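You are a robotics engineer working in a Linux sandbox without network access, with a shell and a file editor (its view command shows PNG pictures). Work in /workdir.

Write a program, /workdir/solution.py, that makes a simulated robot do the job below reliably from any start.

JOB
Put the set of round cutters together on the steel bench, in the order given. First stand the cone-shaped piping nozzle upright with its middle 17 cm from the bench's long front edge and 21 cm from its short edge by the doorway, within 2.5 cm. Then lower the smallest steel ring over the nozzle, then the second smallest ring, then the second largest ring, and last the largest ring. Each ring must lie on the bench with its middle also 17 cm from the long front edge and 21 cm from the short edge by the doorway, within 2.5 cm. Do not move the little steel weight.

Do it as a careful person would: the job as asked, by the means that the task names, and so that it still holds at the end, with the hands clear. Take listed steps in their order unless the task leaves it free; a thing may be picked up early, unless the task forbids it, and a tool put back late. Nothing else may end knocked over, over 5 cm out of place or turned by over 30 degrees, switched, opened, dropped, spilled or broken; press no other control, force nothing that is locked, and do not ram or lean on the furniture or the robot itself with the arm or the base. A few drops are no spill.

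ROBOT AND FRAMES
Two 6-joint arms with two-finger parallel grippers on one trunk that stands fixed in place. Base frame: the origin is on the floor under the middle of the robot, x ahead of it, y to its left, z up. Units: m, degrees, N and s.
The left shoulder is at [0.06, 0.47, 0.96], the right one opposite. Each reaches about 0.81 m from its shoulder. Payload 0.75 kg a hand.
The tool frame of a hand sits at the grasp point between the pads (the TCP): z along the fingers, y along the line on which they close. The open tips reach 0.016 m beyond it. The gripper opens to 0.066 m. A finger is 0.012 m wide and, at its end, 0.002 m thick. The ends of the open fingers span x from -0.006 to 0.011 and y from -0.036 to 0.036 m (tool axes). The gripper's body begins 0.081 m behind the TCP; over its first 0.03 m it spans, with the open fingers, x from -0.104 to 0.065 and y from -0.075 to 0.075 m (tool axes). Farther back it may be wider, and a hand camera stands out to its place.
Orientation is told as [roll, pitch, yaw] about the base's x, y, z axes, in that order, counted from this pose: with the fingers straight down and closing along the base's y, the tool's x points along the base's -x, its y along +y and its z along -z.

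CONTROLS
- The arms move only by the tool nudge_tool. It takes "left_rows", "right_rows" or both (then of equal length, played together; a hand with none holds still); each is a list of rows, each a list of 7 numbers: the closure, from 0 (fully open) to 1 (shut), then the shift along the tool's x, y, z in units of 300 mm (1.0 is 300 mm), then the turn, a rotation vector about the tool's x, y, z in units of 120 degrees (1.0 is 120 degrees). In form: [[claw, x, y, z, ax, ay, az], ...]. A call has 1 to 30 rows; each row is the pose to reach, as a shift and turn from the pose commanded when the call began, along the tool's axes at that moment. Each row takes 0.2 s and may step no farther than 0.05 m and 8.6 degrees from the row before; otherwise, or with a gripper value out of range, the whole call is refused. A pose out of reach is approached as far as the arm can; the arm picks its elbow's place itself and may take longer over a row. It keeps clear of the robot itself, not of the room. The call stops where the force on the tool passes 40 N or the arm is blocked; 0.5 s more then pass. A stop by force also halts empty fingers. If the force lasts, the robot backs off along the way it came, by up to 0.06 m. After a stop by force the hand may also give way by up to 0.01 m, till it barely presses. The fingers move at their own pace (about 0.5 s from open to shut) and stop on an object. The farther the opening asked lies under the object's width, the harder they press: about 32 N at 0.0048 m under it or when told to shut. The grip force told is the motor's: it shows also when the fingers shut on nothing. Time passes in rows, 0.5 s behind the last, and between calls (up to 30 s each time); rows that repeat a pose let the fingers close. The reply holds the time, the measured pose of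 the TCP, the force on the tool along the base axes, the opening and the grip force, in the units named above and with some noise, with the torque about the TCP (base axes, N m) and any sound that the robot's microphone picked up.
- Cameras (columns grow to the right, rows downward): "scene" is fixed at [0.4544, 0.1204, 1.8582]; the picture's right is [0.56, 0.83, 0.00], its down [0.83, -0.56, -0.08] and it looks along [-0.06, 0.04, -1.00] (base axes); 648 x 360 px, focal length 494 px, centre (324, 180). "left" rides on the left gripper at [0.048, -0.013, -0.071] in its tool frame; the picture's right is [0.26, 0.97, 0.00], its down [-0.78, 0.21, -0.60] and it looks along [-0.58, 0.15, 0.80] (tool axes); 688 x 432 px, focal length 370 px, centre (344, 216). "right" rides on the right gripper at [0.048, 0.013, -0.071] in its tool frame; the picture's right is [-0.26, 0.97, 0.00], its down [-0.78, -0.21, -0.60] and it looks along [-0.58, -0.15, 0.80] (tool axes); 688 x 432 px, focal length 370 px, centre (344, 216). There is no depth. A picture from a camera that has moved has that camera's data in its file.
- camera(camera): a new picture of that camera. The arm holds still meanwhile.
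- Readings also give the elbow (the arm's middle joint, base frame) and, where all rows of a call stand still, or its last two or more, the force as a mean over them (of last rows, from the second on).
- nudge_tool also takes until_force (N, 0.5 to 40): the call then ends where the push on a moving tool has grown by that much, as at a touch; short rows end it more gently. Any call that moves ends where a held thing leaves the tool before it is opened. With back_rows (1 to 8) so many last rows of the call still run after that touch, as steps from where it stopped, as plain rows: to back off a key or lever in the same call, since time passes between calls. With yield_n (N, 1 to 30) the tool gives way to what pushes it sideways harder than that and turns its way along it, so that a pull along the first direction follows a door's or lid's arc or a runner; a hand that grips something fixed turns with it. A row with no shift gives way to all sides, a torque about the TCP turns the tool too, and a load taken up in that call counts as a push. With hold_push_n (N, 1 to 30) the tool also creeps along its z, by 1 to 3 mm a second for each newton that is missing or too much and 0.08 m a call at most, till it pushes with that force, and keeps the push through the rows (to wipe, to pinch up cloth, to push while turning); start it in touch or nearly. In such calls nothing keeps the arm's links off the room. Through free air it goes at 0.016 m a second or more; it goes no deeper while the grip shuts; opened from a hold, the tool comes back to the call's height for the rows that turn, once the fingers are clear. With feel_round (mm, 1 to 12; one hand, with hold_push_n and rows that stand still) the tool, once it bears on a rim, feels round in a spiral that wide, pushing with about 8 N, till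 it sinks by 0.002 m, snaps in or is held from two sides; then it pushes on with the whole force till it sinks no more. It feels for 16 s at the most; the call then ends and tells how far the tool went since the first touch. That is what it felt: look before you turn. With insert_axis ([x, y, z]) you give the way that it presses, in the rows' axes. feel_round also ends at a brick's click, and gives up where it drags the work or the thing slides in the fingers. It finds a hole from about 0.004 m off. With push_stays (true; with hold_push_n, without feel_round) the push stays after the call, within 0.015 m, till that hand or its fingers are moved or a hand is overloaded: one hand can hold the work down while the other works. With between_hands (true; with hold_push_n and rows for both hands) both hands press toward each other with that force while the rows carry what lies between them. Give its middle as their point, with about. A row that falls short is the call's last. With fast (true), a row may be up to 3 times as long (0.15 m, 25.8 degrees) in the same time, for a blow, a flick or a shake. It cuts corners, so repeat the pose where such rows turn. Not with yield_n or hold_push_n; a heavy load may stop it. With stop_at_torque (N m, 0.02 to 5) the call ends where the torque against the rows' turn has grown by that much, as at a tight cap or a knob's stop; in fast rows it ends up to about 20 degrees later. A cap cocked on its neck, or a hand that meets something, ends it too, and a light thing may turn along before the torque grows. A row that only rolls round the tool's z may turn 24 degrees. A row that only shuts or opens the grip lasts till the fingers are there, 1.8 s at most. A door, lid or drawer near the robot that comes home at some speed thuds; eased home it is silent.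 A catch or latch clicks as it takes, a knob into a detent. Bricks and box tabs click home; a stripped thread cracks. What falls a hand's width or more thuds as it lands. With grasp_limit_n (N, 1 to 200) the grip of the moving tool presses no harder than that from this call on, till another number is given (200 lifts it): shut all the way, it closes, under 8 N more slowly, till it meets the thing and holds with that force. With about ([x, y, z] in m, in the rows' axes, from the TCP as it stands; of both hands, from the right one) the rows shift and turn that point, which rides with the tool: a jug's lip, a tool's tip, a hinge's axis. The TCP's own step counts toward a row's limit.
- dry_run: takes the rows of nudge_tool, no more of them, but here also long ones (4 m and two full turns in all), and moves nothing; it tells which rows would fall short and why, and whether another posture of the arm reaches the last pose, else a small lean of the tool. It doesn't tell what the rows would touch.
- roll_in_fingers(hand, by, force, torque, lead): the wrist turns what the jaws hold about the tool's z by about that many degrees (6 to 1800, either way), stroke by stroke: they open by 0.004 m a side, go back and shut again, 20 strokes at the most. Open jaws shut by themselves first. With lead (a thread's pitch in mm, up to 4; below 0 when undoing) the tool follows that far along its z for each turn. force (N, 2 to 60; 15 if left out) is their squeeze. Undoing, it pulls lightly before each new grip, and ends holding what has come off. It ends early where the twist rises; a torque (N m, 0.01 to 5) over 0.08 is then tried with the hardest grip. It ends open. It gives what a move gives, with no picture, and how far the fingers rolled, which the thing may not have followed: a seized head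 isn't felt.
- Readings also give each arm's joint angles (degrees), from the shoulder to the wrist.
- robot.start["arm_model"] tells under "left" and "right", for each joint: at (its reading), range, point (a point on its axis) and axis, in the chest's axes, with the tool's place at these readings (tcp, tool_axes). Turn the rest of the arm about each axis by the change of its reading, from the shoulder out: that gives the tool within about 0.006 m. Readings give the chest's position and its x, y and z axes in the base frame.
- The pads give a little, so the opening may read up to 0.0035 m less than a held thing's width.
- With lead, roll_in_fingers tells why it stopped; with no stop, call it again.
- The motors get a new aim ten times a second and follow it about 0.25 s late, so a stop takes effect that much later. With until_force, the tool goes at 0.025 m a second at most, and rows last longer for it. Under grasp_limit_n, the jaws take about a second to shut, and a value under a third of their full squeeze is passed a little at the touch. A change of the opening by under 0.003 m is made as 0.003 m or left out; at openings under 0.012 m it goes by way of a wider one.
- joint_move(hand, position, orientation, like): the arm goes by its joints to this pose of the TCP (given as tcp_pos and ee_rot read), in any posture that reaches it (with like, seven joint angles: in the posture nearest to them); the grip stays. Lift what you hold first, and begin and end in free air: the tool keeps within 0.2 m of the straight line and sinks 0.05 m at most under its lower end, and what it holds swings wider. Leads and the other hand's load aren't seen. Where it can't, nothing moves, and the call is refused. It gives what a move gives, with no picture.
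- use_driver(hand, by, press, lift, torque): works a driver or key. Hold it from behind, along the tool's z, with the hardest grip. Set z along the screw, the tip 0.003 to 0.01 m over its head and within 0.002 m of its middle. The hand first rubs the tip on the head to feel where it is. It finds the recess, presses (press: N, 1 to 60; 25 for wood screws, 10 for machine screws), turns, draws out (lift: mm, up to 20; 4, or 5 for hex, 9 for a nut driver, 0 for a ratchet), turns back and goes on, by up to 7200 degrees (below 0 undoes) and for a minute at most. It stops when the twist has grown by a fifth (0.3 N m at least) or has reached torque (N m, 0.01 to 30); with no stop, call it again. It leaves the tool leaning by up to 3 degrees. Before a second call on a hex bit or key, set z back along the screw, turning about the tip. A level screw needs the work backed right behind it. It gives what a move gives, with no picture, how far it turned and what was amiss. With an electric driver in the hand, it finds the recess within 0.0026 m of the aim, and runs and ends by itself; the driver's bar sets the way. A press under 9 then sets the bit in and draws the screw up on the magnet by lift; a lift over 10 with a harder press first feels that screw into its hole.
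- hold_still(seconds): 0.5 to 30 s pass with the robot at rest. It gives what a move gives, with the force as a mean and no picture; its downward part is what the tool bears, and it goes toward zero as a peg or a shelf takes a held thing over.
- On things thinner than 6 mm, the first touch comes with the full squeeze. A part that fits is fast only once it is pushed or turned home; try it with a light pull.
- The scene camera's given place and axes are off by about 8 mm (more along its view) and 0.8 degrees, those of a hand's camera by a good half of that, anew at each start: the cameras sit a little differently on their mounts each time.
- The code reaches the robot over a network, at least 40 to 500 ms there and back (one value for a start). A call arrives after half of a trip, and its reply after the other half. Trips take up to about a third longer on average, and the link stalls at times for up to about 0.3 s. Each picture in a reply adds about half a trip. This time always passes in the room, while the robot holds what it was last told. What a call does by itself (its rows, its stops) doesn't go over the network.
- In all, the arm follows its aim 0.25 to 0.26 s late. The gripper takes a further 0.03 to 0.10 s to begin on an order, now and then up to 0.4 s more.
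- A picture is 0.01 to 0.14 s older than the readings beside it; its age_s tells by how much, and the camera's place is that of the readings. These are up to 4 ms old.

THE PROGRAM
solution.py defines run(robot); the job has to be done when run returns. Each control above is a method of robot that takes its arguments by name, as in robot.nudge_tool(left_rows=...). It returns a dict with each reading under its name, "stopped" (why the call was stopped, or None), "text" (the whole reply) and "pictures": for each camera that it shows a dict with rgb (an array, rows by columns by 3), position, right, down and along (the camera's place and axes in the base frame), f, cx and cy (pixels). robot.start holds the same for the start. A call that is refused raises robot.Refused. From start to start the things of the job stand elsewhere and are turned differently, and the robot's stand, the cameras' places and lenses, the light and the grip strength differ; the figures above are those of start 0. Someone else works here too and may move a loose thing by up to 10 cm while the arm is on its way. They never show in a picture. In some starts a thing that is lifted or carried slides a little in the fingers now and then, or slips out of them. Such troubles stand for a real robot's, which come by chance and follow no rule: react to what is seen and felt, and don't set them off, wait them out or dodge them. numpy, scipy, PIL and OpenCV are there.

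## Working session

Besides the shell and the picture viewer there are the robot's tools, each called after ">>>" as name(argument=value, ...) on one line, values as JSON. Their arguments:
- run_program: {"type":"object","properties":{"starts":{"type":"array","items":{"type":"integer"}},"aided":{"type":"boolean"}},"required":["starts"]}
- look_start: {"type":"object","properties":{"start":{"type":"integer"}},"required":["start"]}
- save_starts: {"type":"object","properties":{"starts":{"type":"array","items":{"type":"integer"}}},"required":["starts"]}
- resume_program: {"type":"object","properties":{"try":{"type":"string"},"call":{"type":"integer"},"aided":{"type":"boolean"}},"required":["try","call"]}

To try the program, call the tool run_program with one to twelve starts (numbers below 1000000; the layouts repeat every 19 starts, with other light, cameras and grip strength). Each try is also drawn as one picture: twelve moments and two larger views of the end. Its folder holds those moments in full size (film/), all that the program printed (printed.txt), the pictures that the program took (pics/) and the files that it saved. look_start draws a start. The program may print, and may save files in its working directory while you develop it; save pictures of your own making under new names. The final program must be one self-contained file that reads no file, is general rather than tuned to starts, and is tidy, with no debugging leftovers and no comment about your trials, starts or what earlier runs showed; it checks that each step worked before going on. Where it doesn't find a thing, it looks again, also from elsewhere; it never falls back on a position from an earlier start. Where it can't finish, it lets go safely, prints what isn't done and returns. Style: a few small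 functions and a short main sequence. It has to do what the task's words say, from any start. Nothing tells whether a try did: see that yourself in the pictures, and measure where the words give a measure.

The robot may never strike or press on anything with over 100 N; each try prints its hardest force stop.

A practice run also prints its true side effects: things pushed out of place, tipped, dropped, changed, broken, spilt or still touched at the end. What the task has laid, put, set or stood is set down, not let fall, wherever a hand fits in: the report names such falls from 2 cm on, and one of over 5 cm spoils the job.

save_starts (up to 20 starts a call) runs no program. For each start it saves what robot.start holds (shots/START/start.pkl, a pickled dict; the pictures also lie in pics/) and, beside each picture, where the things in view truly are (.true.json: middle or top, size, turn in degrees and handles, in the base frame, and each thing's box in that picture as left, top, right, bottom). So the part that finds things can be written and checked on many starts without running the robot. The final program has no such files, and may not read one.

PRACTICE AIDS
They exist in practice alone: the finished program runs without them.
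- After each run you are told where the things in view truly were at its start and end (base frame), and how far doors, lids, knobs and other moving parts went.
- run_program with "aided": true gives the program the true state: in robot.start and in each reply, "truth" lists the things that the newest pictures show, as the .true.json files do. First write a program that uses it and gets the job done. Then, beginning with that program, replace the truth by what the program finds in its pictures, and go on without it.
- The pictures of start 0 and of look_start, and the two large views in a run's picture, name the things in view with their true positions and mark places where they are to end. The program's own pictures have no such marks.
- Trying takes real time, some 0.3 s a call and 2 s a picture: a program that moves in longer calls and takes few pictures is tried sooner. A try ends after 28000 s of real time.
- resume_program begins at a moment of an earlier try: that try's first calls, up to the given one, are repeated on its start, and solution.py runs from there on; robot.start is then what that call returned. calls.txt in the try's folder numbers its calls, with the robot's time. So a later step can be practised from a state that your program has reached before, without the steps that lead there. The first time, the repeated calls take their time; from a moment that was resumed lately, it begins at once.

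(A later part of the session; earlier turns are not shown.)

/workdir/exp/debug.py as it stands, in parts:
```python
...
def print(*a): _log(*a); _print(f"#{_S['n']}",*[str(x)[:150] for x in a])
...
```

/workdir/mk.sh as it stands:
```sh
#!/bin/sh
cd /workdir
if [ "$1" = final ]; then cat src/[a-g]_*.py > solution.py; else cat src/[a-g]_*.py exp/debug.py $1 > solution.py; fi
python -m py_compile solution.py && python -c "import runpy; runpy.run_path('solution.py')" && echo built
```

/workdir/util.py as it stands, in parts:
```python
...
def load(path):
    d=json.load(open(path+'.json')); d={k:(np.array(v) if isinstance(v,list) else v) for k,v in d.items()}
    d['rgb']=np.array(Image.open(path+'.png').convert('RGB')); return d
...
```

```bash
cd /workdir; sed -n '/s19.7/,/ASIDE/p' runs/034_start32/log.txt | cut -c1-200 | head -70; echo; sed -n '/PLAN 54 mm  l -25/,/PLAN 64/p' runs/034_start27/log.txt | cut -c1-200 | grep -v "follow_nest$" | head -110
```

```text
PLAN nozzle r -55/0 s19.7 lean 100>0
    [ 380.7 -243.7  910.5] [ 408.3 -272.6] offset [-6.3  0.   1.1] twist [-0.7 -1.4  0. ]
 #120 r inspect z86 err [0.4 3.5 1.4] 0.4 F [-2  1  7] o65.8
   pic21 nozzle sup 0.77 share 1.00 d [11.1 -2.   1.1] [-3.2 -3.7 -2.7] lean 103 inspect
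   pic21 nozzle sup 0.79 share 1.00 d [ 0.4  0.1 -0.2] [ 0.5 -0.1  0.2] lean 103 is_lookalike
   pic21 weight sup 0.41 share 1.00 d [  0.8 -20.7  -7.7] [ 0.1 -0.7 -0. ] lean 1 is_lookalike
 #123 r take z50 err [ 0.3  2.3 -1.8] 0.3 F [-11  -1   1] o41.9
 #124 r take z39 err [ 1.7 -0.2  1.6] 0.7 F [-11  -1   3] o41.9
   pic22 nozzle sup 0.50 share 1.00 d [-0.8 -0.2 -0.7] [ 0.6  0.5 -0. ] lean 103 take
 #126 r take z18 err [3.3 0.9 5.7] 1.2 F [-13   1   9] o41.9
 #127 r take z18 err [3.7 0.4 5.7] 1.0 F [-6  6 14] o41.6
 #128 r take z18 err [3.4 0.5 4.5] 1.7 F [ 2  6 17] o41.3
 #129 r take z18 err [2.3 0.3 4.2] 2.1 F [ 6  1 16] o41.6
 #131 r take z59 err [-1.5  1.9 -1.2] 0.9 F [ 3  1 -8] o0.0
 #133 r set_down z65 err [0.7 1.5 0.4] 0.3 F [-14  -4  -2] o0.0
   pic23 nozzle sup 0.00 share 0.00 d [-4.6  5.  -1.9] [-5.3  1.  -5.5] lean 17 check
   pic23 nozzle sup 0.00 share 0.00 d [-2.9  3.6 -1.5] [ -9.3 -14.2 -13.8] lean 16 check
 #136 r let_go z107 err [-0.5  0.2 -0.5] 0.5 F [-17  -5  -4] o41.6
Trouble: the nozzle is not seen in the hand
 #138 r park z190 err [-1.4  2.   1.7] 0.8 F [11  2  5] o65.5
SURVEY goal [ 408.3 -272.6] nest off [0. 0.] {'74': [258, -230], '64': [356, -274], '54': [344, -188], '44': [386, -324]} [[654, -224], [408, -216], [264, -542]] t 1248 call 139
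PLAN 64 mm  r +0/-1 s0.1 ASIDE

PLAN 54 mm  l -25/0 s1.4
    [360. 202. 900.] [478. 176.] offset [9.3 1.1 3.8] twist [ 2.9 -2.7  0. ]
 #121 l inspect z113 err [ 1.7 -0.3 -1.9] 0.2 F [ 5 -2  6] o65.4
   pic20 54 mm ring sup 0.91 share 1.00 d [-0.9  5.4 -3.1] [-0.2 -2.2  0. ] lean 2 inspect
 #123 l read_nest z110 err [ 0.  -2.4  1. ] 0.6 F [ 5 -1  9] o65.4
   pic21 Nest44 sup 0.85 share 1.00 d [ 2.3 -1.2 -1.6] [-0.9  0.5 -0. ] lean 1 read_nest
   pic21 nozzle sup 0.76 share 1.00 d [-0.5 -0.2 -0.1] [-0.   0.   0.1] lean 1 read_nest
 #126 l take z68 err [ 1.4 -1.9  2.3] 0.4 F [ 4 -2  7] o65.4
 #127 l take z54 err [-0.4  0.6 -0.1] 0.2 F [ 4 -1  7] o65.4
   pic22 54 mm ring sup 0.82 share 1.00 d [ 0.2  2.8 -0.6] [ 0.  -0.3  0. ] lean 0 take
 #129 l take z27 err [-0.7  0.3 -0.1] 0.4 F [ 3 -1  7] o65.4
 #131 l take z66 err [-0.9 -0.2 -3.2] 0.4 F [ -2   1 -10] o52.7
 #132 l bring_over z81 err [-0.3 -1.  -1.5] 0.4 F [ -2   0 -10] o52.1
   pic23 54 mm ring sup 0.73 share 0.89 d [ 0.6  1.8 -0.3] [-0.1  0.1  0. ] lean 0 check
   pic23 54 mm ring sup 0.73 share 0.89 d [ 0.6  1.8 -0.3] [-0.1  0.1  0. ] lean 0 check
 #134 l bring_over z81 err [-0.2 -1.2  0.6] 0.2 F [-23   3  -7] o52.1
   pic24 54 mm ring sup 0.79 share 0.89 d [-0.1  0.   0. ] [-0.1  0.  -0. ] lean 0 check
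   pic24 54 mm ring sup 0.79 share 0.89 d [-0.1  0.   0.1] [-0.1  0.  -0. ] lean 0 check
      foot [-1.5 -1.8 27.6] askew 1.0 TRUE [-3. -2. 28.] ERR [ 1.6  0.4 -0.5] tilt 1
      foot [-1.5 -1.9 27.4] askew 1.0 TRUE [-3. -2. 28.] ERR [ 1.6  0.4 -0.6] tilt 1
 #136 l sink z77 err [ 0.6 -0.3 -0.7] 0.4 F [ 5 -3  6] o52.1
 #137 l sink z71 err [ 0.8 -0.  -1.2] 0.1 F [ 5 -2  6] o52.1
 #138 l sink z65 err [0.2 0.4 0.6] 0.2 F [ 5 -1  6] o52.1
 #139 l sink z62 err [0.8 0.2 0.1] 0.2 F [ 4 -1  6] o52.1
   pic25 54 mm ring sup 0.76 share 0.89 d [ 0.  -0.1 -0.1] [0.2 0.2 0. ] lean 0 check
   pic25 54 mm ring sup 0.76 share 0.89 d [ 0.  -0.1 -0.1] [0.2 0.2 0. ] lean 0 check
      foot [ 0.1 -1.1  7.8] askew 1.0 TRUE [-1. -1.  8.] ERR [ 1.2  0.1 -0.2] tilt 1
      foot [ 0.1 -1.2  7.7] askew 1.0 TRUE [-1. -1.  8.] ERR [ 1.2  0.1 -0.3] tilt 1
 #141 l sink z57 err [-1.  -0.3 -2.6] 0.3 F [8 0 4] o52.1
 #142 l sink z50 err [ 1.  -0.5  2.4] 0.4 F [ 8 -3 10] o50.5
 #143 l sink z47 err [0.6 0.2 2.3] 0.4 F [ 9 -2 10] o50.5
 #144 l sink z44 err [1.  0.5 3.7] 0.6 F [-6  1  8] o50.5
THREAD 54 False [ 1.4 -0.3 -6.5]
 #145 l lower_over z81 err [-0.8 -1.4 -7.4] 0.9 F [-24   4  -6] o50.5
   pic26 54 mm ring sup 0.76 share 0.86 d [1.4 1.6 0. ] [ 9.3 -8.6 -0.2] lean 12 check
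   pic26 54 mm ring sup 0.75 share 0.85 d [1.4 1.6 0. ] [ 9.3 -8.7 -0.2] lean 12 check
      foot [-0.1  1.1 17.7] askew 11.8 TRUE [-3. -2. 18.] ERR [ 0.7  0.5 -0.7] tilt 13
      foot [-0.5  0.8 17.5] askew 11.9 TRUE [-3. -2. 18.] ERR [ 0.3  0.2 -0.9] tilt 13
 #147 l sink z68 err [ 1.5 -1.5 -0.2] 0.3 F [12 -3 -2] o50.5
 #148 l sink z65 err [1.2 0.2 1. ] 0.4 F [24 -2  2] o50.5
   pic27 54 mm ring sup 0.72 share 0.85 d [ 0.2  0.4 -0.3] [-0.   0.1  0. ] lean 2 check
   pic27 54 mm ring sup 0.72 share 0.86 d [ 0.2  0.4 -0.3] [-0.   0.1  0. ] lean 2 check
      foot [1.8 1.5 9.7] askew 2.3 TRUE [ 1.  0. 10.] ERR [ 0.6  1.4 -0.3] tilt 3
      foot [1.5 0.8 8.8] askew 2.3 TRUE [ 1.  0. 10.] ERR [ 0.3  0.7 -1.2] tilt 3
 #150 l sink z61 err [ 0.5 -1.3 -1. ] 0.2 F [3 0 3] o50.5
 #151 l sink z55 err [-0.5 -1.1 -0.7] 0.2 F [ 5 -1  7] o50.5
 #152 l sink z49 err [ 1.1 -0.   2.5] 0.4 F [ 8 -3 10] o50.5
 #153 l sink z47 err [1.1 0.4 4.6] 0.8 F [17 -6 18] o50.5
THREAD 54 False [ 1.5 -0.3 -4.2]
 #154 l lower_over z82 err [-1.8  0.4 -3.9] 0.8 F [21 -3  1] o50.5
   pic28 54 mm ring sup 0.77 share 0.86 d [ 0.1 -0.   0.2] [ 0.3 -0.4  0. ] lean 13 check
   pic28 54 mm ring sup 0.77 share 0.86 d [ 0.1 -0.   0.2] [ 0.3 -0.4  0. ] lean 13 check
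      foot [-2.8 -1.1 23.4] askew 11.8 TRUE [-8. -3. 24.] ERR [ 1.9  0.6 -1. ] tilt 14
      foot [-2.9 -1.2 23.2] askew 11.8 TRUE [-8. -3. 24.] ERR [ 1.8  0.5 -1.1] tilt 14
 #156 l sink z73 err [-1.3 -1.1 -0.8] 0.5 F [-22   0  -7] o50.5
 #157 l sink z67 err [0.6 0.4 0.7] 0.1 F [ 1 -1  4] o50.5
 #158 l sink z64 err [0.3 0.5 1.1] 0.3 F [5 0 7] o50.5
   pic29 54 mm ring sup 0.71 share 0.86 d [-0.2  0.1  0.2] [-0.1  0.  -0. ] lean 2 check
   pic29 54 mm ring sup 0.71 share 0.86 d [-0.3  0.1  0.2] [-0.1  0.  -0. ] lean 2 check
      foot [1.1 2.4 8.3] askew 1.8 TRUE [-1.  2.  9.] ERR [ 1.4  0.5 -0.7] tilt 4
      foot [0.1 1.6 7.5] askew 1.8 TRUE [-1.  2.  9.] ERR [ 0.3 -0.4 -1.5] tilt 4
 #160 l sink z60 err [-0.5 -0.4  0.1] 0.4 F [1 1 5] o50.5
 #161 l sink z55 err [ 0.4 -0.2  0.6] 0.4 F [6 1 8] o50.5
 #162 l sink z51 err [1.1 0.1 4.7] 0.5 F [ 9 -1 14] o50.5
THREAD 54 False [ 1.2 -0.6 -1.9]
 #163 l lower_over z83 err [-1.1 -0.3 -2.9] 0.6 F [-22   4  -7] o50.5
   pic30 54 mm ring sup 0.74 share 0.85 d [0.4 0.1 0.1] [-0.2  0.4  0. ] lean 6 check
   pic30 54 mm ring sup 0.73 share 0.85 d [0.4 0.1 0.1] [-0.2  0.4  0. ] lean 6 check
      foot [-0.7 -0.4 23.9] askew 7.5 TRUE [-3. -1. 25.] ERR [ 1.3  0.1 -1.2] tilt 7
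      foot [-0.8 -0.3 24. ] askew 7.5 TRUE [-3. -1. 25.] ERR [ 1.2  0.2 -1. ] tilt 7
 #165 l sink z75 err [ 0.9  0.1 -0.1] 0.3 F [24 -3  3] o50.5
 #166 l sink z70 err [-0.6 -0.3 -1.4] 0.3 F [24 -3  2] o50.5
 #167 l sink z64 err [ 0.3 -0.3  2.2] 0.4 F [ 5 -1  6] o50.5
 #168 l sink z63 err [-0.2 -1.6 -1.6] 0.3 F [-5  0  1] o50.5
   pic31 54 mm ring sup 0.64 share 0.85 d [-0.2 -0.  -0.4] [0.2 0.  0. ] lean 13 check
   pic31 54 mm ring sup 0.64 share 0.84 d [-0.2 -0.  -0.3] [0.2 0.  0. ] lean 13 check
      foot [-1.7 -3.8  7.4] askew 13.2 TRUE [-5. -5.  7.] ERR [ 0.7 -0.5  0. ] tilt 14
      foot [-1.8 -4.   7.1] askew 13.2 TRUE [-5. -5.  7.] ERR [ 0.6 -0.7 -0.3] tilt 14
 #170 l put_away z48 err [ 1.3 -0.9  0.9] 0.3 F [ 2 -1  6] o50.5
 #171 l sink z43 err [-0.3 -0.3  0.6] 0.1 F [ 3 -1  6] o50.5
 #172 l sink z39 err [ 0.4 -0.5 -0.3] 0.1 F [ 4 -1  7] o50.5
 #173 l sink z34 err [-0.4 -0.5 -0.1] 0.2 F [ 3 -1  7] o50.5
 #174 l sink z29 err [ 0.4 -0.2 -0.3] 0.2 F [3 0 6] o50.5
 #175 l sink z23 err [0.6 0.7 3.7] 0.5 F [ 5 -2 14] o50.5
 #177 l let_go z72 err [-0.8 -0.2 -1.5] 0.3 F [ -2   1 -10] o66.0
Trouble: the 54 mm ring has turned in the fingers
 #179 l park z190 err [-2.  -1.2  3.7] 0.9 F [10 -2  7] o66.0
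SURVEY goal [476.5 171.8] nest off [3.5 6.2] {'54': [358, 202], '64': [424, 98], '74': [336, 94]} [[604, 380]] t 1251 call 180
PLAN 54 mm  l -15/0 s1.7
    [358. 202. 900.] [480. 178.] offset [ 6.5  5.6 -1. ] twist [ 1.6 -1.   0. ]
 #181 l inspect z109 err [ 1.  -1.  -3.1] 0.1 F [ 5 -2  7] o66.0
   pic32 54 mm ring sup 0.81 share 1.00 d [-0.6  0.3  2.4] [-0.1  0.7 -0. ] lean 1 inspect
 #183 l read_nest z111 err [ 0.2 -0.7  0.7] 0.4 F [ 6 -2  8] o66.0
   pic33 Nest44 sup 0.79 share 1.00 d [ 1.  -3.6 -1.5] [-0.6  0.3  0. ] lean 1 read_nest
   pic33 nozzle sup 0.67 share 1.00 d [-3.3 -2.  -0.1] [-0.  -0.  -0.2] lean 1 read_nest
 #186 l take z73 err [ 2.1 -0.9  0.6] 0.2 F [ 3 -1  7] o66.0
 #187 l take z58 err [-1.2 -0.4 -2. ] 0.2 F [ 6 -1  6] o66.0
   pic34 54 mm ring sup 0.84 share 1.00 d [-1.3  1.   0.1] [ 0.3 -0.3 -0. ] lean 0 take
 #189 l take z29 err [ 0.8 -0.2  0.4] 0.3 F [ 4 -1  7] o66.0
 #191 l take z69 err [-1.   0.4 -3.8] 0.4 F [ -2   0 -10] o52.7
 #192 l bring_over z84 err [ 0.8 -0.1 -1.5] 0.3 F [ -3   0 -10] o52.7
   pic35 54 mm ring sup 0.71 share 0.87 d [ 0.1 -0.1 -0.6] [-0.2  0.1 -0. ] lean 0 check
   pic35 54 mm ring sup 0.71 share 0.87 d [ 0.1 -0.1 -0.6] [-0.2  0.1 -0. ] lean 0 check
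 #194 l bring_over z84 err [-1.7  0.2 -1. ] 0.2 F [-24   1  -8] o52.7
   pic36 54 mm ring sup 0.75 share 0.88 d [ 0.5  0.1 -0.1] [-0.2 -0.   0. ] lean 0 check
   pic36 54 mm ring sup 0.75 share 0.88 d [ 0.5  0.1 -0.1] [-0.2 -0.   0. ] lean 0 check
      foot [-0.9 -0.4 26.2] askew 1.3 TRUE [-1.  0. 26.] ERR [ 0.4 -0.1  0.2] tilt 1
      foot [-0.7 -0.6 25.9] askew 1.3 TRUE [-1.  0. 26.] ERR [ 0.6 -0.4 -0.1] tilt 1
 #196 l sink z78 err [ 0.2  0.8 -2.3] 0.1 F [1 0 5] o52.7
 #197 l sink z71 err [ 1.   0.  -1.6] 0.2 F [ 4 -1  6] o52.7
```

```bash
cd /workdir; export OMP_NUM_THREADS=1 OPENBLAS_NUM_THREADS=1; python - <<'E'
import pickle
L=pickle.load(open('runs/034_start32/data.pkl','rb'))
prev=None
for i,d in enumerate(L):
    t={('r%d'%round(max(o['size'][:2])*1000) if o['name']=='pastry ring' else o['name']):round(o.get('tilt',-1)) for o in d['truth'] or [] if 'ring' in o['name'] or 'nozz' in o['name']}
    if t!=prev: print(i,d['call'],t)
    prev=t
print([o for o in L[-1]['truth'] if 'ring' in o['name']])
E
```

```text
0 5 {'star piping nozzle': 0, 'r44': 0, 'r54': 0, 'r64': 0, 'r74': 0}
2 21 {'star piping nozzle': 100, 'r44': 0, 'r54': 0, 'r64': 0, 'r74': 0}
6 35 {'star piping nozzle': 99, 'r44': 0, 'r54': 0, 'r64': 0, 'r74': 0}
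7 47 {'star piping nozzle': 100, 'r44': 0, 'r54': 0, 'r64': 0, 'r74': 0}
10 59 {'star piping nozzle': 22, 'r44': 0, 'r54': 0, 'r64': 0, 'r74': 0}
11 72 {'star piping nozzle': 0, 'r44': 0, 'r54': 0, 'r64': 0, 'r74': 0}
18 112 {'star piping nozzle': 100, 'r44': 174, 'r54': 0, 'r64': 0, 'r74': 0}
26 151 {'star piping nozzle': 100, 'r44': 174, 'r54': 0, 'r64': 1, 'r74': 0}
27 163 {'star piping nozzle': 100, 'r44': 174, 'r54': 0, 'r64': 0, 'r74': 0}
30 174 {'star piping nozzle': 101, 'r44': 174, 'r54': 0, 'r64': 0, 'r74': 0}
31 186 {'star piping nozzle': 100, 'r44': 174, 'r54': 0, 'r64': 0, 'r74': 0}
38 222 {'star piping nozzle': 21, 'r44': 174, 'r54': 0, 'r64': 0, 'r74': 0}
39 234 {'star piping nozzle': 0, 'r44': 174, 'r54': 0, 'r64': 0, 'r74': 0}
42 245 {'star piping nozzle': 0, 'r44': 177, 'r54': 0, 'r64': 0, 'r74': 0}
44 250 {'star piping nozzle': 0, 'r44': 178, 'r54': 0, 'r64': 0, 'r74': 0}
45 256 {'star piping nozzle': 0, 'r44': 179, 'r54': 0, 'r64': 0, 'r74': 0}
46 266 {}
56 310 {'star piping nozzle': 0, 'r44': 180, 'r54': 1, 'r64': 0, 'r74': 0}
57 318 {}
65 350 {'star piping nozzle': 0, 'r44': 180, 'r54': 0, 'r64': 0, 'r74': 0}
69 365 {'star piping nozzle': 0, 'r44': 180, 'r54': 0, 'r64': 0, 'r74': 1}
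71 371 {'star piping nozzle': 0, 'r44': 180, 'r54': 0, 'r64': 0, 'r74': 0}
72 376 {'star piping nozzle': 0, 'r44': 180, 'r54': 0, 'r64': 0, 'r74': 2}
73 379 {'star piping nozzle': 0, 'r44': 180, 'r54': 0, 'r64': 0, 'r74': 1}
75 390 {'star piping nozzle': 0, 'r44': 180, 'r54': 0, 'r64': 0, 'r74': 0}
[{'name': 'pastry ring', 'centre': [0.407, -0.262, 0.915], 'size': [0.044, 0.042, 0.03], 'yaw': -83.0, 'tilt': 180, 'foot_top_z': [0.9, 0.93]}, {'name': 'pastry ring', 'centre': [0.407, -0.261, 0.915], 'size': [0.054, 0.051, 0.03], 'yaw': -109.0, 'tilt': 0, 'foot_top_z': [0.9, 0.93]}, {'name': 'pastry ring', 'centre': [0.407, -0.261, 0.915], 'size': [0.064, 0.061, 0.03], 'yaw': -76.0, 'tilt': 0, 'foot_top_z': [0.9, 0.93]}, {'name': 'pastry ring', 'centre': [0.409, -0.262, 0.915], 'size': [0.074, 0.07, 0.03], 'yaw': -75.0, 'tilt': 0, 'foot_top_z': [0.9, 0.93]}]
```

```bash
cd /workdir; export OMP_NUM_THREADS=1 OPENBLAS_NUM_THREADS=1; grep -n "pic1[2-6] 44\|pic39 44\|pic4[0-2] 44" runs/034_start32/log.txt | cut -c1-120; python vw.py 034_start32 13r 15r 39r 41r
```

```text
113:   pic14 44 mm ring sup 0.79 share 1.00 d [-3.7 -3.   4.3] [ 0.4 -1.2 -0. ] lean 1 inspect
118:   pic16 44 mm ring sup 0.71 share 1.00 d [ 2.3  0.6 -0.4] [-0.2 -0.4  0. ] lean 0 take
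291:   pic39 44 mm ring sup 0.79 share 1.00 d [-7.7 -0.9  4.3] [-3.6  0.9 -0. ] lean 4 inspect
296:   pic41 44 mm ring sup 0.84 share 1.00 d [ 1.4 -3.9 -3. ] [-1.4  1.2 -0. ] lean 2 take
300:   pic42 44 mm ring sup 0.66 share 0.81 d [-2.  -1.5  0.4] [ 0.2 -0.9 -0. ] lean 2 check
301:   pic42 44 mm ring sup 0.66 share 0.81 d [-2.  -1.5  0.4] [ 0.2 -1.  -0. ] lean 2 check
```

View /workdir/pics/a.png

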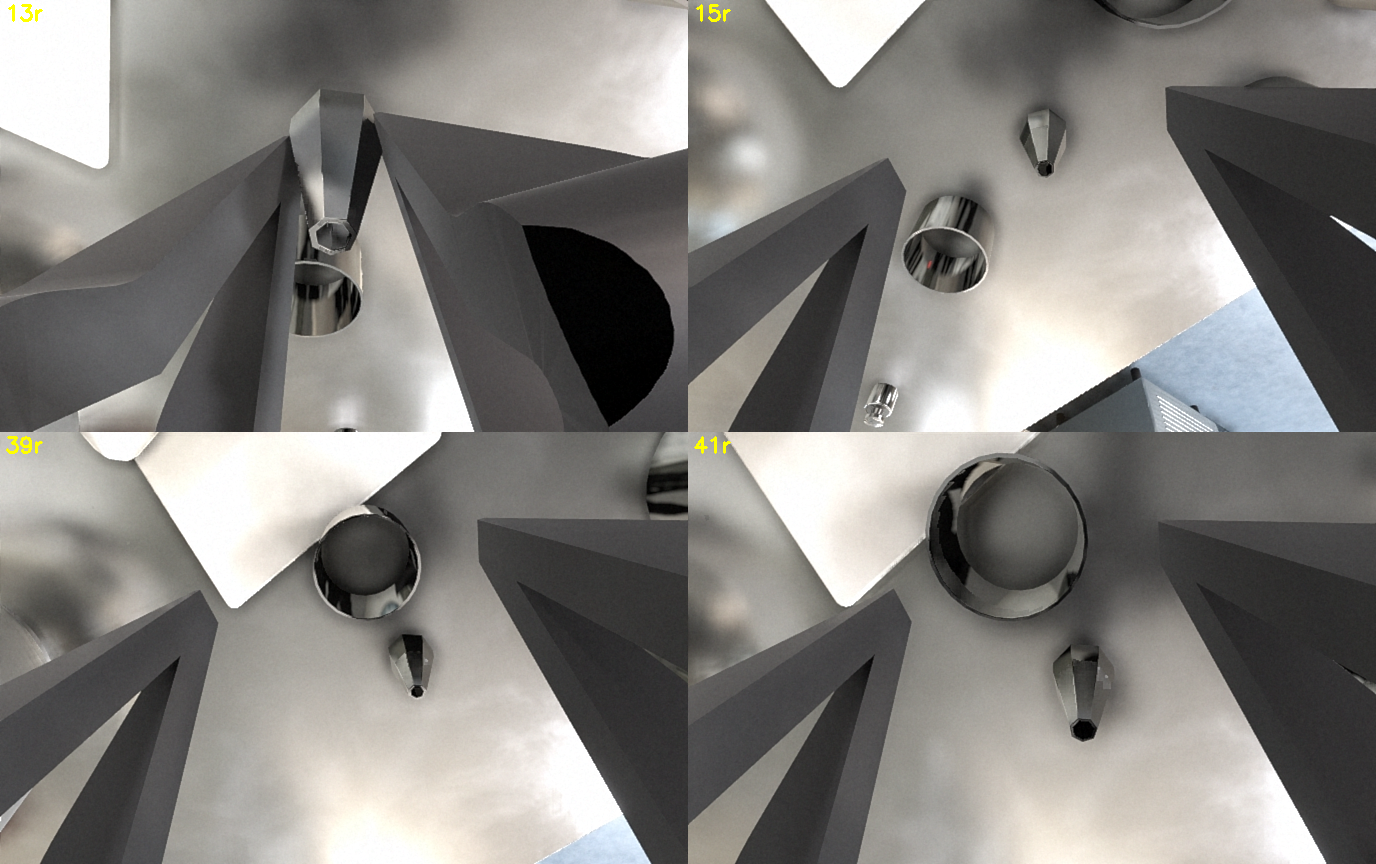

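```bash
cd /workdir; cat /tmp/x.py 2>/dev/null; tail -5 runs/034_start31/solution.py; ./mk.sh "exp/drop.py /tmp/x.py"
```

```text
SEED=0; DROPS=2; ODDS=[.25,.3,.15,.15,.15]
    self.reading=self.robot.nudge_tool(**{f'{self.side}_rows':rows}); self.aim=self.told if self.reading['stopped'] else aims[-1]
    _send2(self,[self.aim]*4)
    print('DROPPED',c.shape.name,(c.pose.place-c.plan.end.place)*1000); raise Trouble('practice drop')
Carry.take,Carry.let_go,Arm.send=take,let_go,send
SEED=0; DROPS=2; ODDS=[.25,.3,.15,.15,.15]
built
```

>>> run_program(starts=[31,33,34,35,36], aided=true)

```text
start 31: the program ran to its end; ended at 585 s after 270 calls; force stops 0; side effects: none; picture: runs/035_start31/film.png
truly, at the start (base frame, m): star piping nozzle middle [0.525, 0.229, 0.921], turned -152.0 degrees; pastry ring middle [0.607, 0.177, 0.915], turned -43.0 degrees; pastry ring middle [0.409, 0.146, 0.915], turned 66.0 degrees; pastry ring middle [0.489, 0.035, 0.915], turned -45.0 degrees; pastry ring middle [0.4, 0.031, 0.915], turned -45.0 degrees; bench scraper middle [0.607, 0.003, 0.911], turned -55.0 degrees; test weight middle [0.672, 0.318, 0.913], turned -45.0 degrees
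truly, at the end (base frame, m): star piping nozzle middle [0.487, 0.165, 0.921], turned -151.0 degrees; pastry ring middle [0.485, 0.164, 0.915], turned -39.0 degrees; pastry ring middle [0.486, 0.164, 0.915], turned 53.0 degrees; pastry ring middle [0.485, 0.162, 0.915], turned -22.0 degrees; pastry ring middle [0.486, 0.161, 0.915], turned -22.0 degrees
#3 PLAN nozzle l +10/0 s0.1
#5 WILL DROP ['44 mm ring', '64 mm ring']
#24 PLAN 44 mm  l -30/0 s1.5
#39 DROPPED 44 mm ring [75.1 14.6 40.9]
#42 Trouble: practice drop
#45 PLAN 44 mm  l -25/0 s2.0
#57 Trouble: the 44 mm ring is no longer where it was
#60 PLAN 44 mm  l -15/0 s1.1
#86 THREAD 44 True [ -0.7   1.2 -21.3]
#99 PLAN 54 mm  l -15/0 s0.5
#124 THREAD 54 False [ 1.5 -1.1 -7. ]
#134 Trouble: the 54 mm ring has turned in the fingers
#137 PLAN 54 mm  l -10/0 s1.3
#163 THREAD 54 True [ -0.3   0.9 -22.1]
#174 PLAN 64 mm  l -25/1 s1.9
#190 DROPPED 64 mm ring [  9.1 -36.5  56.3]
#195 Trouble: practice drop
#198 PLAN 64 mm  l -20/1 s1.6
#224 THREAD 64 True [ -0.1  -0.3 -19.2]
#231 PLAN 74 mm  l -20/1 s0.7
#257 THREAD 74 True [  0.1  -0.4 -16.1]
#270 Done.
#270 real 1971 pics 54

start 33: the program ran to its end; ended at 790 s after 281 calls; force stops 0; side effects: pastry ring was let fall 4 cm into its place; picture: runs/035_start33/film.png
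truly, at the start (base frame, m): star piping nozzle middle [0.693, 0.102, 0.921], turned 112.0 degrees; pastry ring middle [0.662, -0.124, 0.915], turned -73.0 degrees; pastry ring middle [0.437, -0.015, 0.915], turned -164.0 degrees; pastry ring middle [0.42, -0.11, 0.915], turned -90.0 degrees; pastry ring middle [0.33, -0.067, 0.915], turned 5.0 degrees; bench scraper middle [0.481, -0.216, 0.911], turned -100.0 degrees; dome bonbon mould middle [0.49, -0.42, 0.912], turned 180.0 degrees; mixing bowl middle [0.69, -0.27, 0.938], turned 180.0 degrees
truly, at the end (base frame, m): star piping nozzle middle [0.509, -0.022, 0.921], turned 105.0 degrees; pastry ring middle [0.51, -0.024, 0.915], turned -142.0 degrees; pastry ring middle [0.511, -0.022, 0.915], turned -178.0 degrees; pastry ring middle [0.511, -0.022, 0.915], turned -115.0 degrees; pastry ring middle [0.511, -0.022, 0.915], turned -8.0 degrees; pastry brush middle [0.38, -0.583, 1.325], turned 90.0 degrees; dome bonbon mould middle [0.49, -0.42, 0.912], turned 180.0 degrees; bench scraper middle [0.481, -0.216, 0.911], turned -100.0 degrees; rubber spatula middle [0.557, -0.569, 0.906], turned -176.0 degrees; turner middle [0.58, -0.583, 1.266], turned 90.0 degrees
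#3 PLAN nozzle l +55/0 s6.8
#5 WILL DROP ['54 mm ring', '44 mm ring']
#27 PLAN 44 mm  r -40/0 s11.3
#41 DROPPED 44 mm ring [ 35.3 -16.6  57.9]
#48 Trouble: practice drop
#51 PLAN 44 mm  r -30/0 s8.6
#54 PLAN 44 mm  r -50/0 s11.5 lean 89>0
#56 PLAN 44 mm  r -50/0 s13.6 lean 89>0
#85 Trouble: the 44 mm ring has turned in the fingers
#87 PLAN 44 mm  r -30/0 s7.1
#90 PLAN 44 mm  r -50/0 s10.5 lean 91>0
#92 PLAN 44 mm  r -50/0 s11.7 lean 89>0
#119 Trouble: the 44 mm ring has turned in the fingers
#121 PLAN 44 mm  r -30/0 s7.6
#124 PLAN 44 mm  r -40/0 s11.1 lean 92>0
#127 PLAN 44 mm  r -40/0 s22.9 lean 90>0
#151 THREAD 44 False [ 0.3  1.4 -6.1]
#161 THREAD 44 True [  0.3  -0.4 -18.5]
#173 PLAN 54 mm  l -40/0 s2.6
#190 DROPPED 54 mm ring [-2.3  0.6 55.5]
#195 Trouble: practice drop
#197 PLAN 64 mm  r -35/-1 s1.8
#220 THREAD 64 True [ -0.6  -0.2 -18. ]
#227 PLAN 74 mm  r -35/-1 s1.6
#249 THREAD 74 False [ 3.   1.4 -0.3]
#258 THREAD 74 False [ 1.8  1.3 -1.5]
#271 THREAD 74 True [ -0.1  -0.9 -18.6]
#281 Done.
#281 real 2764 pics 61

start 34: the program ran to its end; ended at 504 s after 235 calls; force stops 0; side effects: none; picture: runs/035_start34/film.png
truly, at the start (base frame, m): star piping nozzle middle [0.407, 0.465, 0.921], turned -124.0 degrees; pastry ring middle [0.586, 0.428, 0.915], turned -63.0 degrees; pastry ring middle [0.464, 0.17, 0.915], turned 0.0 degrees; pastry ring middle [0.584, 0.17, 0.915], turned 0.0 degrees; pastry ring middle [0.524, 0.105, 0.915], turned 0.0 degrees; test weight middle [0.514, 0.5, 0.913], turned 0.0 degrees
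truly, at the end (base frame, m): star piping nozzle middle [0.474, 0.259, 0.921], turned -125.0 degrees; pastry ring middle [0.474, 0.26, 0.915], turned -38.0 degrees; pastry ring middle [0.473, 0.261, 0.915], turned -38.0 degrees; pastry ring middle [0.473, 0.263, 0.915], turned 37.0 degrees; pastry ring middle [0.473, 0.263, 0.915], turned 14.0 degrees; test weight middle [0.514, 0.5, 0.913], turned 0.0 degrees
#3 PLAN nozzle l +0/0 s0.0
#5 PLAN nozzle l +0/0 s0.0
#7 WILL DROP ['44 mm ring', '64 mm ring']
#29 PLAN nozzle l +0/0 s0.0
#50 PLAN 44 mm  l -15/0 s0.6
#63 DROPPED 44 mm ring [116.7 184.5  57.4]
#66 Trouble: practice drop
#69 PLAN 44 mm  l -10/0 s1.3
#95 THREAD 44 True [  0.7   0.1 -19.4]
#107 PLAN 54 mm  l -10/0 s0.4
#132 THREAD 54 True [  0.7   0.4 -19.8]
#142 PLAN 64 mm  l -35/1 s2.2
#155 DROPPED 64 mm ring [ 66.7 -32.1  63.4]
#158 Trouble: practice drop
#161 PLAN 64 mm  l -20/1 s1.2
#189 THREAD 64 True [ -0.2   0.1 -19.9]
#196 PLAN 74 mm  l -25/1 s1.0
#222 THREAD 74 True [ -0.3   0.5 -19.3]
#235 Done.
#235 real 1655 pics 46

start 35: the program ran to its end; ended at 540 s after 233 calls; force stops 0; side effects: none; picture: runs/035_start35/film.png
truly, at the start (base frame, m): star piping nozzle middle [0.54, 0.332, 0.921], turned -115.0 degrees; pastry ring middle [0.635, 0.242, 0.915], turned 17.0 degrees; pastry ring middle [0.414, 0.202, 0.915], turned -129.0 degrees; pastry ring middle [0.496, 0.098, 0.915], turned -45.0 degrees; pastry ring middle [0.408, 0.094, 0.915], turned -45.0 degrees; test weight middle [0.68, 0.38, 0.913], turned -45.0 degrees
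truly, at the end (base frame, m): star piping nozzle middle [0.558, 0.175, 0.921], turned -125.0 degrees; pastry ring middle [0.563, 0.173, 0.915], turned 39.0 degrees; pastry ring middle [0.563, 0.174, 0.915], turned -118.0 degrees; pastry ring middle [0.564, 0.173, 0.915], turned -39.0 degrees; pastry ring middle [0.565, 0.173, 0.915], turned -33.0 degrees
#3 PLAN nozzle l +20/0 s0.4
#5 WILL DROP ['54 mm ring', '74 mm ring']
#24 PLAN 44 mm  l -30/0 s1.5
#36 Trouble: the 44 mm ring is no longer where it was
#39 PLAN 44 mm  l -30/0 s3.7
#63 THREAD 44 True [  0.9  -0.1 -17.8]
#76 PLAN 54 mm  l -20/0 s0.9
#89 DROPPED 54 mm ring [-65.1   1.   63.9]
#94 Trouble: practice drop
#96 PLAN 54 mm  l -20/0 s2.0
#123 THREAD 54 True [  1.   -0.3 -19.2]
#133 PLAN 64 mm  l -25/1 s1.1
#159 THREAD 64 True [ -0.2   1.  -17.8]
#167 PLAN 74 mm  l -20/1 s0.8
#183 DROPPED 74 mm ring [-33.2 -20.6  59.1]
#190 Trouble: practice drop
#193 PLAN 74 mm  l -30/1 s1.6
#220 THREAD 74 True [ -0.1   1.5 -19.7]
#233 Done.
#233 real 1847 pics 49

start 36: the program ran to its end; ended at 729 s after 300 calls; force stops 0; side effects: ring was dropped, not set down; pastry ring was let fall 5 cm into its place; picture: runs/035_start36/film.png
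truly, at the start (base frame, m): star piping nozzle middle [0.499, 0.256, 0.921], turned -15.0 degrees; pastry ring middle [0.63, 0.264, 0.915], turned -166.0 degrees; pastry ring middle [0.402, 0.135, 0.915], turned -15.0 degrees; pastry ring middle [0.465, 0.059, 0.915], turned -45.0 degrees; pastry ring middle [0.373, 0.029, 0.915], turned 149.0 degrees; bench scraper middle [0.582, 0.027, 0.911], turned -55.0 degrees
truly, at the end (base frame, m): star piping nozzle middle [0.519, 0.13, 0.921], turned -13.0 degrees; pastry ring middle [0.518, 0.13, 0.915], turned 11.0 degrees; pastry ring middle [0.518, 0.128, 0.915], turned -25.0 degrees; pastry ring middle [0.517, 0.128, 0.915], turned -5.0 degrees; pastry ring middle [0.517, 0.126, 0.915], turned 174.0 degrees
#3 PLAN nozzle l +15/0 s0.3
#5 WILL DROP ['44 mm ring', '64 mm ring']
#23 PLAN 44 mm  l -35/0 s2.4
#39 DROPPED 44 mm ring [16.9 23.6 50.8]
#44 Trouble: practice drop
#46 PLAN 44 mm  l +100/0 s0.8 ASIDE lean 90>90
#66 PLAN 44 mm  l -25/0 s1.5
#68 PLAN 44 mm  l -55/0 s4.3 lean 87>0
#93 Trouble: the 44 mm ring has turned in the fingers
#95 PLAN 44 mm  l -25/0 s1.7
#97 PLAN 44 mm  l +60/0 s4.5 ASIDE lean 90>0
#117 PLAN 44 mm  l -25/0 s1.7
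#141 THREAD 44 True [ -0.4   0.3 -19.2]
#152 PLAN 54 mm  l -25/0 s1.1
#178 THREAD 54 True [ -0.1   0.7 -20.3]
#188 PLAN 64 mm  l -25/1 s1.5
#201 DROPPED 64 mm ring [-50.5 -56.7  35.9]
#204 Trouble: practice drop
#207 PLAN 64 mm  l -25/1 s1.8
#221 Trouble: the left arm stopped in row 5 (left hand): the held thing left the tool; the commanded pose is now the measured one
#224 PLAN 64 mm  l -35/1 s2.7
#249 THREAD 64 True [  0.    0.1 -16.9]
#256 PLAN 74 mm  l -20/1 s0.9
#277 THREAD 74 False [0.2 0.4 0.7]
#287 THREAD 74 True [ -0.3  -0.1 -15.9]
#300 Done.
#300 real 2450 pics 62
```

```bash
cd /workdir; sed -n '/DROPPED 44/,/THREAD 44/p' runs/035_start36/log.txt | cut -c1-170 | grep -v "follow_nest$" | head -150
```

```text
DROPPED 44 mm ring [16.9 23.6 50.8]
 #41 l let_go z119 err [-0.3  0.2  2.1] 0.4 F [19  2  2] o61.8
 #43 l confirm z98 err [-1.1  0.8 -0.3] 0.1 F [-17  -1  -1] o66.0
   pic7 44 mm ring sup 0.74 share 0.65 d [10.5 73.6 -0.2] [ 3.7  2.1 -3.8] lean 86 seek_at_nest
   pic7 44 mm ring sup 0.76 share 0.63 d [12.8 73.7  0.3] [ 0.1  0.1 -4. ] lean 90 seek_at_nest
Trouble: practice drop
 #45 l park z190 err [-1.5  0.7  2.4] 0.9 F [ 9 -1  5] o66.0
SURVEY goal [521.9 136.4] nest off [ 0.1 -2.4] {'54': [404, 138], '64': [466, 62], '74': [376, 34], '44': [802, -398]} [[650, 342]] t 412 call 46
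PLAN 44 mm  l +100/0 s0.8 ASIDE lean 90>90
    [527.3 220.6 922.1] [453.5 219. ] offset [-1.5  0.9 -7.5] twist [ 1.6 -3.5  0. ]
 #47 l inspect z90 err [ 0.7  0.1 -3.1] 0.2 F [ 3 -1  6] o66.0
   pic8 44 mm ring sup 0.71 share 1.00 d [-2.1  2.3  1.8] [-0.1 -0.1  0.8] lean 90 inspect
 #50 l take z69 err [0.4 0.6 0.2] 0.3 F [ 4 -1  6] o61.8
 #51 l take z55 err [-1.2  0.  -0.6] 0.4 F [ 4 -1  6] o61.8
   pic9 44 mm ring sup 0.76 share 1.00 d [-0.5  1.2  1.5] [0.7 0.3 0. ] lean 91 take
 #53 l take z27 err [-1.   0.2 -6.2] 0.5 F [3 0 6] o61.8
 #54 l take z27 err [-0.6  0.3 -0.5] 0.1 F [ 6  0 -6] o61.8
 #56 l take z68 err [-0.2 -0.3 -0.3] 0.1 F [-1  0 -9] o42.3
 #57 l set_down z65 err [0.7 1.3 2. ] 0.4 F [16  2 -2] o41.1
   pic10 44 mm ring sup 0.74 share 0.77 d [-1.1  1.2  0.9] [ 0.8 -0.5 -0.5] lean 92 check
   pic10 44 mm ring sup 0.73 share 0.77 d [-1.1  1.2  0.9] [ 0.9 -0.5 -0.5] lean 92 check
 #59 l set_down z40 err [-0.5 -0.2 -0.3] 0.2 F [4 0 5] o41.1
 #60 l sink z35 err [-0.5  0.  -0.5] 0.1 F [3 1 6] o41.1
 #61 l sink z29 err [ 0.5 -0.2  3.9] 0.5 F [ 7  2 15] o41.1
 #63 l let_go z79 err [-0.2 -0.4 -2. ] 0.4 F [-2 -1 -8] o62.1
 #65 l park z190 err [-2.3  0.6  1.8] 0.9 F [ 9 -1  5] o66.0
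SURVEY goal [521.9 136.4] nest off [-1.9 -2.4] {'54': [404, 138], '64': [466, 62], '74': [376, 34], '44': [802, -398]} [[650, 342]] t 597 call 66
PLAN 44 mm  l -25/0 s1.5
    [445.8 205.5 900. ] [520. 134.] offset [-1.5  0.9 -7.5] twist [ 1.6 -3.5  0. ]
 #67 l inspect z102 err [-0.4  1.2 -2.5] 0.3 F [3 1 6] o66.0
   pic11 44 mm ring sup 0.42 share 1.00 d [-8.2 -5.8 -1.9] [-0.3  2.1 -0. ] lean 2 inspect
   pic11 44 mm ring sup 0.75 share 1.00 d [-5.3 -3.3 -0.3] [-5.3  3.1  0.3] lean 96 seek
   pic11 44 mm ring sup 0.81 share 1.00 d [-5.4 -3.1 -2.8] [-2.8  1.6  0.5] lean 87 seek
PLAN 44 mm  l -55/0 s4.3 lean 87>0
    [447.9 215.4 919. ] [520. 134.] offset [-1.5  0.9 -7.5] twist [ 1.6 -3.5  0. ]
 #69 l inspect z78 err [ 0.7 -0.7 -1. ] 0.4 F [21 -5  2] o66.0
   pic12 44 mm ring sup 0.73 share 1.00 d [ 1.9 13.  10.8] [ 4.  -2.2  2.1] lean 91 inspect
 #71 l read_nest z98 err [-1.6  0.8  0.5] 0.3 F [-10  -1   0] o66.0
   pic13 nozzle sup 0.76 share 1.00 d [ 2.3 -0.4 -0.6] [-0.1  0.3 -0.4] lean 0 read_nest
 #74 l take z68 err [-0.7 -1.9 -1.3] 0.5 F [ 3 -2  4] o62.1
 #75 l take z56 err [ 0.2  1.1 -2.1] 0.3 F [ 3 -2  6] o62.1
   pic14 44 mm ring sup 0.76 share 1.00 d [ 1.5 -0.4 -0.9] [ 0.4 -0.2  0.1] lean 92 take
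 #77 l take z31 err [-0.3  0.1 -0.7] 0.3 F [ 3 -2  6] o62.1
 #79 l take z70 err [-1.7  0.2 -2.4] 0.3 F [ 0  1 -9] o42.3
 #80 l bring_over z81 err [-1.9  0.1 -0.3] 0.2 F [ 0  0 -9] o42.3
   pic15 44 mm ring sup 0.72 share 0.84 d [1.  0.  0.8] [ 0.5  0.1 -0.1] lean 22 check
   pic15 44 mm ring sup 0.72 share 0.84 d [1.  0.  0.8] [ 0.5  0.1 -0.1] lean 22 check
 #82 l bring_over z70 err [-0.4  0.7  0. ] 0.1 F [-18  -1  -3] o42.3
   pic16 44 mm ring sup 0.84 share 0.84 d [-0.  -0.1 -0.2] [-0.1  0.   0. ] lean 22 check
   pic16 44 mm ring sup 0.85 share 0.84 d [-0.  -0.1 -0.2] [-0.1  0.   0. ] lean 22 check
      foot [-0.2 -0.4 14. ] askew 21.3 
      foot [-0.2 -0.4 13.9] askew 21.3 
 #85 l put_away z51 err [-0.4 -0.7  0.6] 0.2 F [3 0 6] o42.3
 #86 l sink z46 err [-0.1  0.  -1.7] 0.0 F [ 3 -1  6] o42.3
 #87 l sink z40 err [-0.4  0.1 -0.7] 0.0 F [3 1 6] o42.3
 #88 l sink z34 err [-0.1  0.1 -1.7] 0.1 F [ 4 -1  5] o42.3
 #89 l sink z27 err [0.3 0.3 2.8] 0.4 F [-1  1  9] o42.3
 #90 l sink z25 err [1.4 0.3 4.4] 0.7 F [-4  1 13] o42.0
 #92 l let_go z64 err [-2.1 -0.4 -2.8] 0.3 F [ 1  2 -8] o62.1
Trouble: the 44 mm ring has turned in the fingers
 #94 l park z190 err [-2.4 -0.6  1.8] 0.7 F [ 1 -1 -7] o66.0
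SURVEY goal [521.9 136.4] nest off [ 0.1 -2.4] {'54': [404, 138], '64': [466, 62], '74': [376, 34], '44': [802, -398]} [[652, 342]] t 900 call 95
PLAN 44 mm  l -25/0 s1.7
    [442.8 214.1 900. ] [522. 134.] offset [ 0.8  0.5 -8.1] twist [ 1.6 -3.5  0. ]
 #96 l inspect z101 err [ 0.9 -0.  -1.3] 0.2 F [3 1 7] o66.0
   pic17 44 mm ring sup 0.43 share 1.00 d [ -6.4 -12.3  -2.3] [-3.8  3.2 -0. ] lean 5 inspect
   pic17 44 mm ring sup 0.78 share 1.00 d [  2.2 -13.3  -0.1] [-0.9  1.6 29.1] lean 92 seek
   pic17 44 mm ring sup 0.75 share 1.00 d [-2.7 -7.8 -5. ] [-0.2  0.1 -0.9] lean 90 seek
   pic17 44 mm ring sup 0.73 share 1.00 d [-7.7 -2.5 -5.2] [-0.1  0.1 28.7] lean 90 seek
   pic17 44 mm ring sup 0.74 share 1.00 d [-2.8 -8.9 -4.8] [-0.6  0.3 -0.8] lean 89 seek
PLAN 44 mm  l +60/0 s4.5 ASIDE lean 90>0
    [432.6 193.3 916.8] [506. 266.] offset [ 0.8  0.5 -8.1] twist [ 1.6 -3.5  0. ]
 #98 l inspect z100 err [-0.3  1.8 -0.7] 0.3 F [20  6  4] o66.0
   pic18 44 mm ring sup 0.79 share 1.00 d [-1.  -2.5 10.2] [-0.   0.  -1.1] lean 90 inspect
 #101 l take z63 err [-1.   0.9 -0.2] 0.6 F [4 1 5] o62.1
 #102 l take z50 err [ 0.3 -0.7 -2.4] 0.5 F [1 2 5] o62.1
   pic19 44 mm ring sup 0.76 share 0.92 d [-0.   0.4  3.9] [ 0.6 -0.4 -0.2] lean 90 take
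 #104 l take z28 err [0.  0.2 0.4] 0.2 F [2 2 5] o62.1
 #106 l take z68 err [-1.4 -0.3 -3.5] 0.4 F [-1  0 -9] o42.9
 #107 l set_down z60 err [-0.7 -0.1  2. ] 0.3 F [17 -2  0] o42.9
   pic20 44 mm ring sup 0.83 share 0.74 d [-3.   1.7  1.2] [0.1 1.  0.1] lean 20 check
   pic20 44 mm ring sup 0.83 share 0.74 d [-3.   1.6  1.1] [0.1 1.2 0.2] lean 20 check
 #109 l set_down z35 err [-0.3  0.3  1.2] 0.2 F [ 3 -1  6] o42.9
 #110 l sink z31 err [-0.1  0.  -0.5] 0.1 F [3 0 6] o42.9
 #111 l sink z26 err [ 0.1 -0.  -0.1] 0.1 F [ 3 -1  6] o42.9
 #112 l sink z21 err [1.  0.3 4.2] 0.7 F [ 2  0 10] o42.9
 #114 l let_go z58 err [0.  0.6 3.2] 1.0 F [15  0 -3] o61.8
 #116 l park z190 err [-1.7  0.7  2.9] 0.9 F [ 3  0 -5] o65.7
SURVEY goal [521.9 136.4] nest off [ 0.1 -2.4] {'54': [404, 138], '64': [466, 62], '74': [376, 34], '44': [504, 258]} [[650, 344]] t 1199 call 117
PLAN 44 mm  l -25/0 s1.7
    [504. 258. 900.] [522. 134.] offset [ 0.8  0.5 -8.1] twist [ 1.6 -3.5  0. ]
 #119 l inspect z101 err [-0.4 -1.5 -2. ] 0.1 F [1 1 5] o65.7
   pic21 44 mm ring sup 0.86 share 1.00 d [-0.4  3.8  5.6] [ 0.4  0.2 -0. ] lean 0 inspect
 #121 l read_nest z107 err [-0.4  1.1  0.3] 0.3 F [4 1 6] o65.7
   pic22 nozzle sup 0.73 share 1.00 d [-1.6 -0.5 -3.1] [-0.2 -0.   0.9] lean 0 read_nest
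 #124 l take z65 err [-0.9  0.1 -0.9] 0.2 F [-3  1  3] o61.8
 #125 l take z51 err [-1.  -0.6  0.4] 0.1 F [-11   0   0] o61.8
   pic23 44 mm ring sup 0.80 share 1.00 d [-0.1 -0.1 -0.5] [-0.1 -0.1 -0. ] lean 0 take
 #127 l take z24 err [ 0.2  0.1 -0.2] 0.3 F [-10   1   1] o61.8
 #129 l take z63 err [ 0.1  0.3 -0.4] 0.3 F [ 0  1 -9] o40.8
 #130 l bring_over z78 err [-0.9  0.8 -0.7] 0.1 F [ -1   1 -10] o40.8
   pic24 44 mm ring sup 0.74 share 0.82 d [ 0.4 -0.8 -0.4] [-0.1  0.2  0. ] lean 0 check
   pic24 44 mm ring sup 0.75 share 0.82 d [ 0.4 -0.8 -0.4] [-0.1  0.2  0. ] lean 0 check
 #132 l bring_over z77 err [0.1 0.2 1.1] 0.4 F [-21  -1  -5] o40.8
   pic25 44 mm ring sup 0.75 share 0.82 d [0.2 0.3 0.1] [-0.1 -0.1 -0. ] lean 0 check
   pic25 44 mm ring sup 0.75 share 0.82 d [0.2 0.3 0.1] [-0.1 -0.2 -0. ] lean 0 check
      foot [ 0.5  0.1 16.6] askew 0.2 
      foot [ 0.5  0.  16.7] askew 0.2 
 #134 l sink z73 err [-0.2  0.1 -1.2] 0.3 F [-1  0  4] o40.8
   pic26 44 mm ring sup 0.71 share 0.82 d [-0.3 -0.1  0. ] [-0.1  0.1 -0. ] lean 0 check
   pic26 44 mm ring sup 0.71 share 0.82 d [-0.3 -0.1  0. ] [-0.1  0.1 -0. ] lean 0 check
      foot [ 0.1 -0.2 10.1] askew 0.1 
      foot [ 0.1 -0.2 10.1] askew 0.1 
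 #136 l sink z67 err [ 0.1  0.1 -2.3] 0.4 F [ 0 -1  4] o40.8
 #137 l sink z60 err [-0.1  0.5 -1.7] 0.1 F [5 0 6] o40.8
 #138 l sink z53 err [-0.4  0.6  1.5] 0.2 F [4 0 6] o40.8
 #139 l sink z49 err [ 0.3  0.3 -0.4] 0.3 F [3 1 5] o40.8
 #140 l sink z44 err [-0.5  0.  -1.4] 0.1 F [2 1 6] o40.8
   pic27 44 mm ring sup 0.74 share 0.80 d [-0.1  0.3 -0.1] [ 0.4  0.2 -0. ] lean 0 thread
THREAD 44 True [ -0.4   0.3 -19.2]
```

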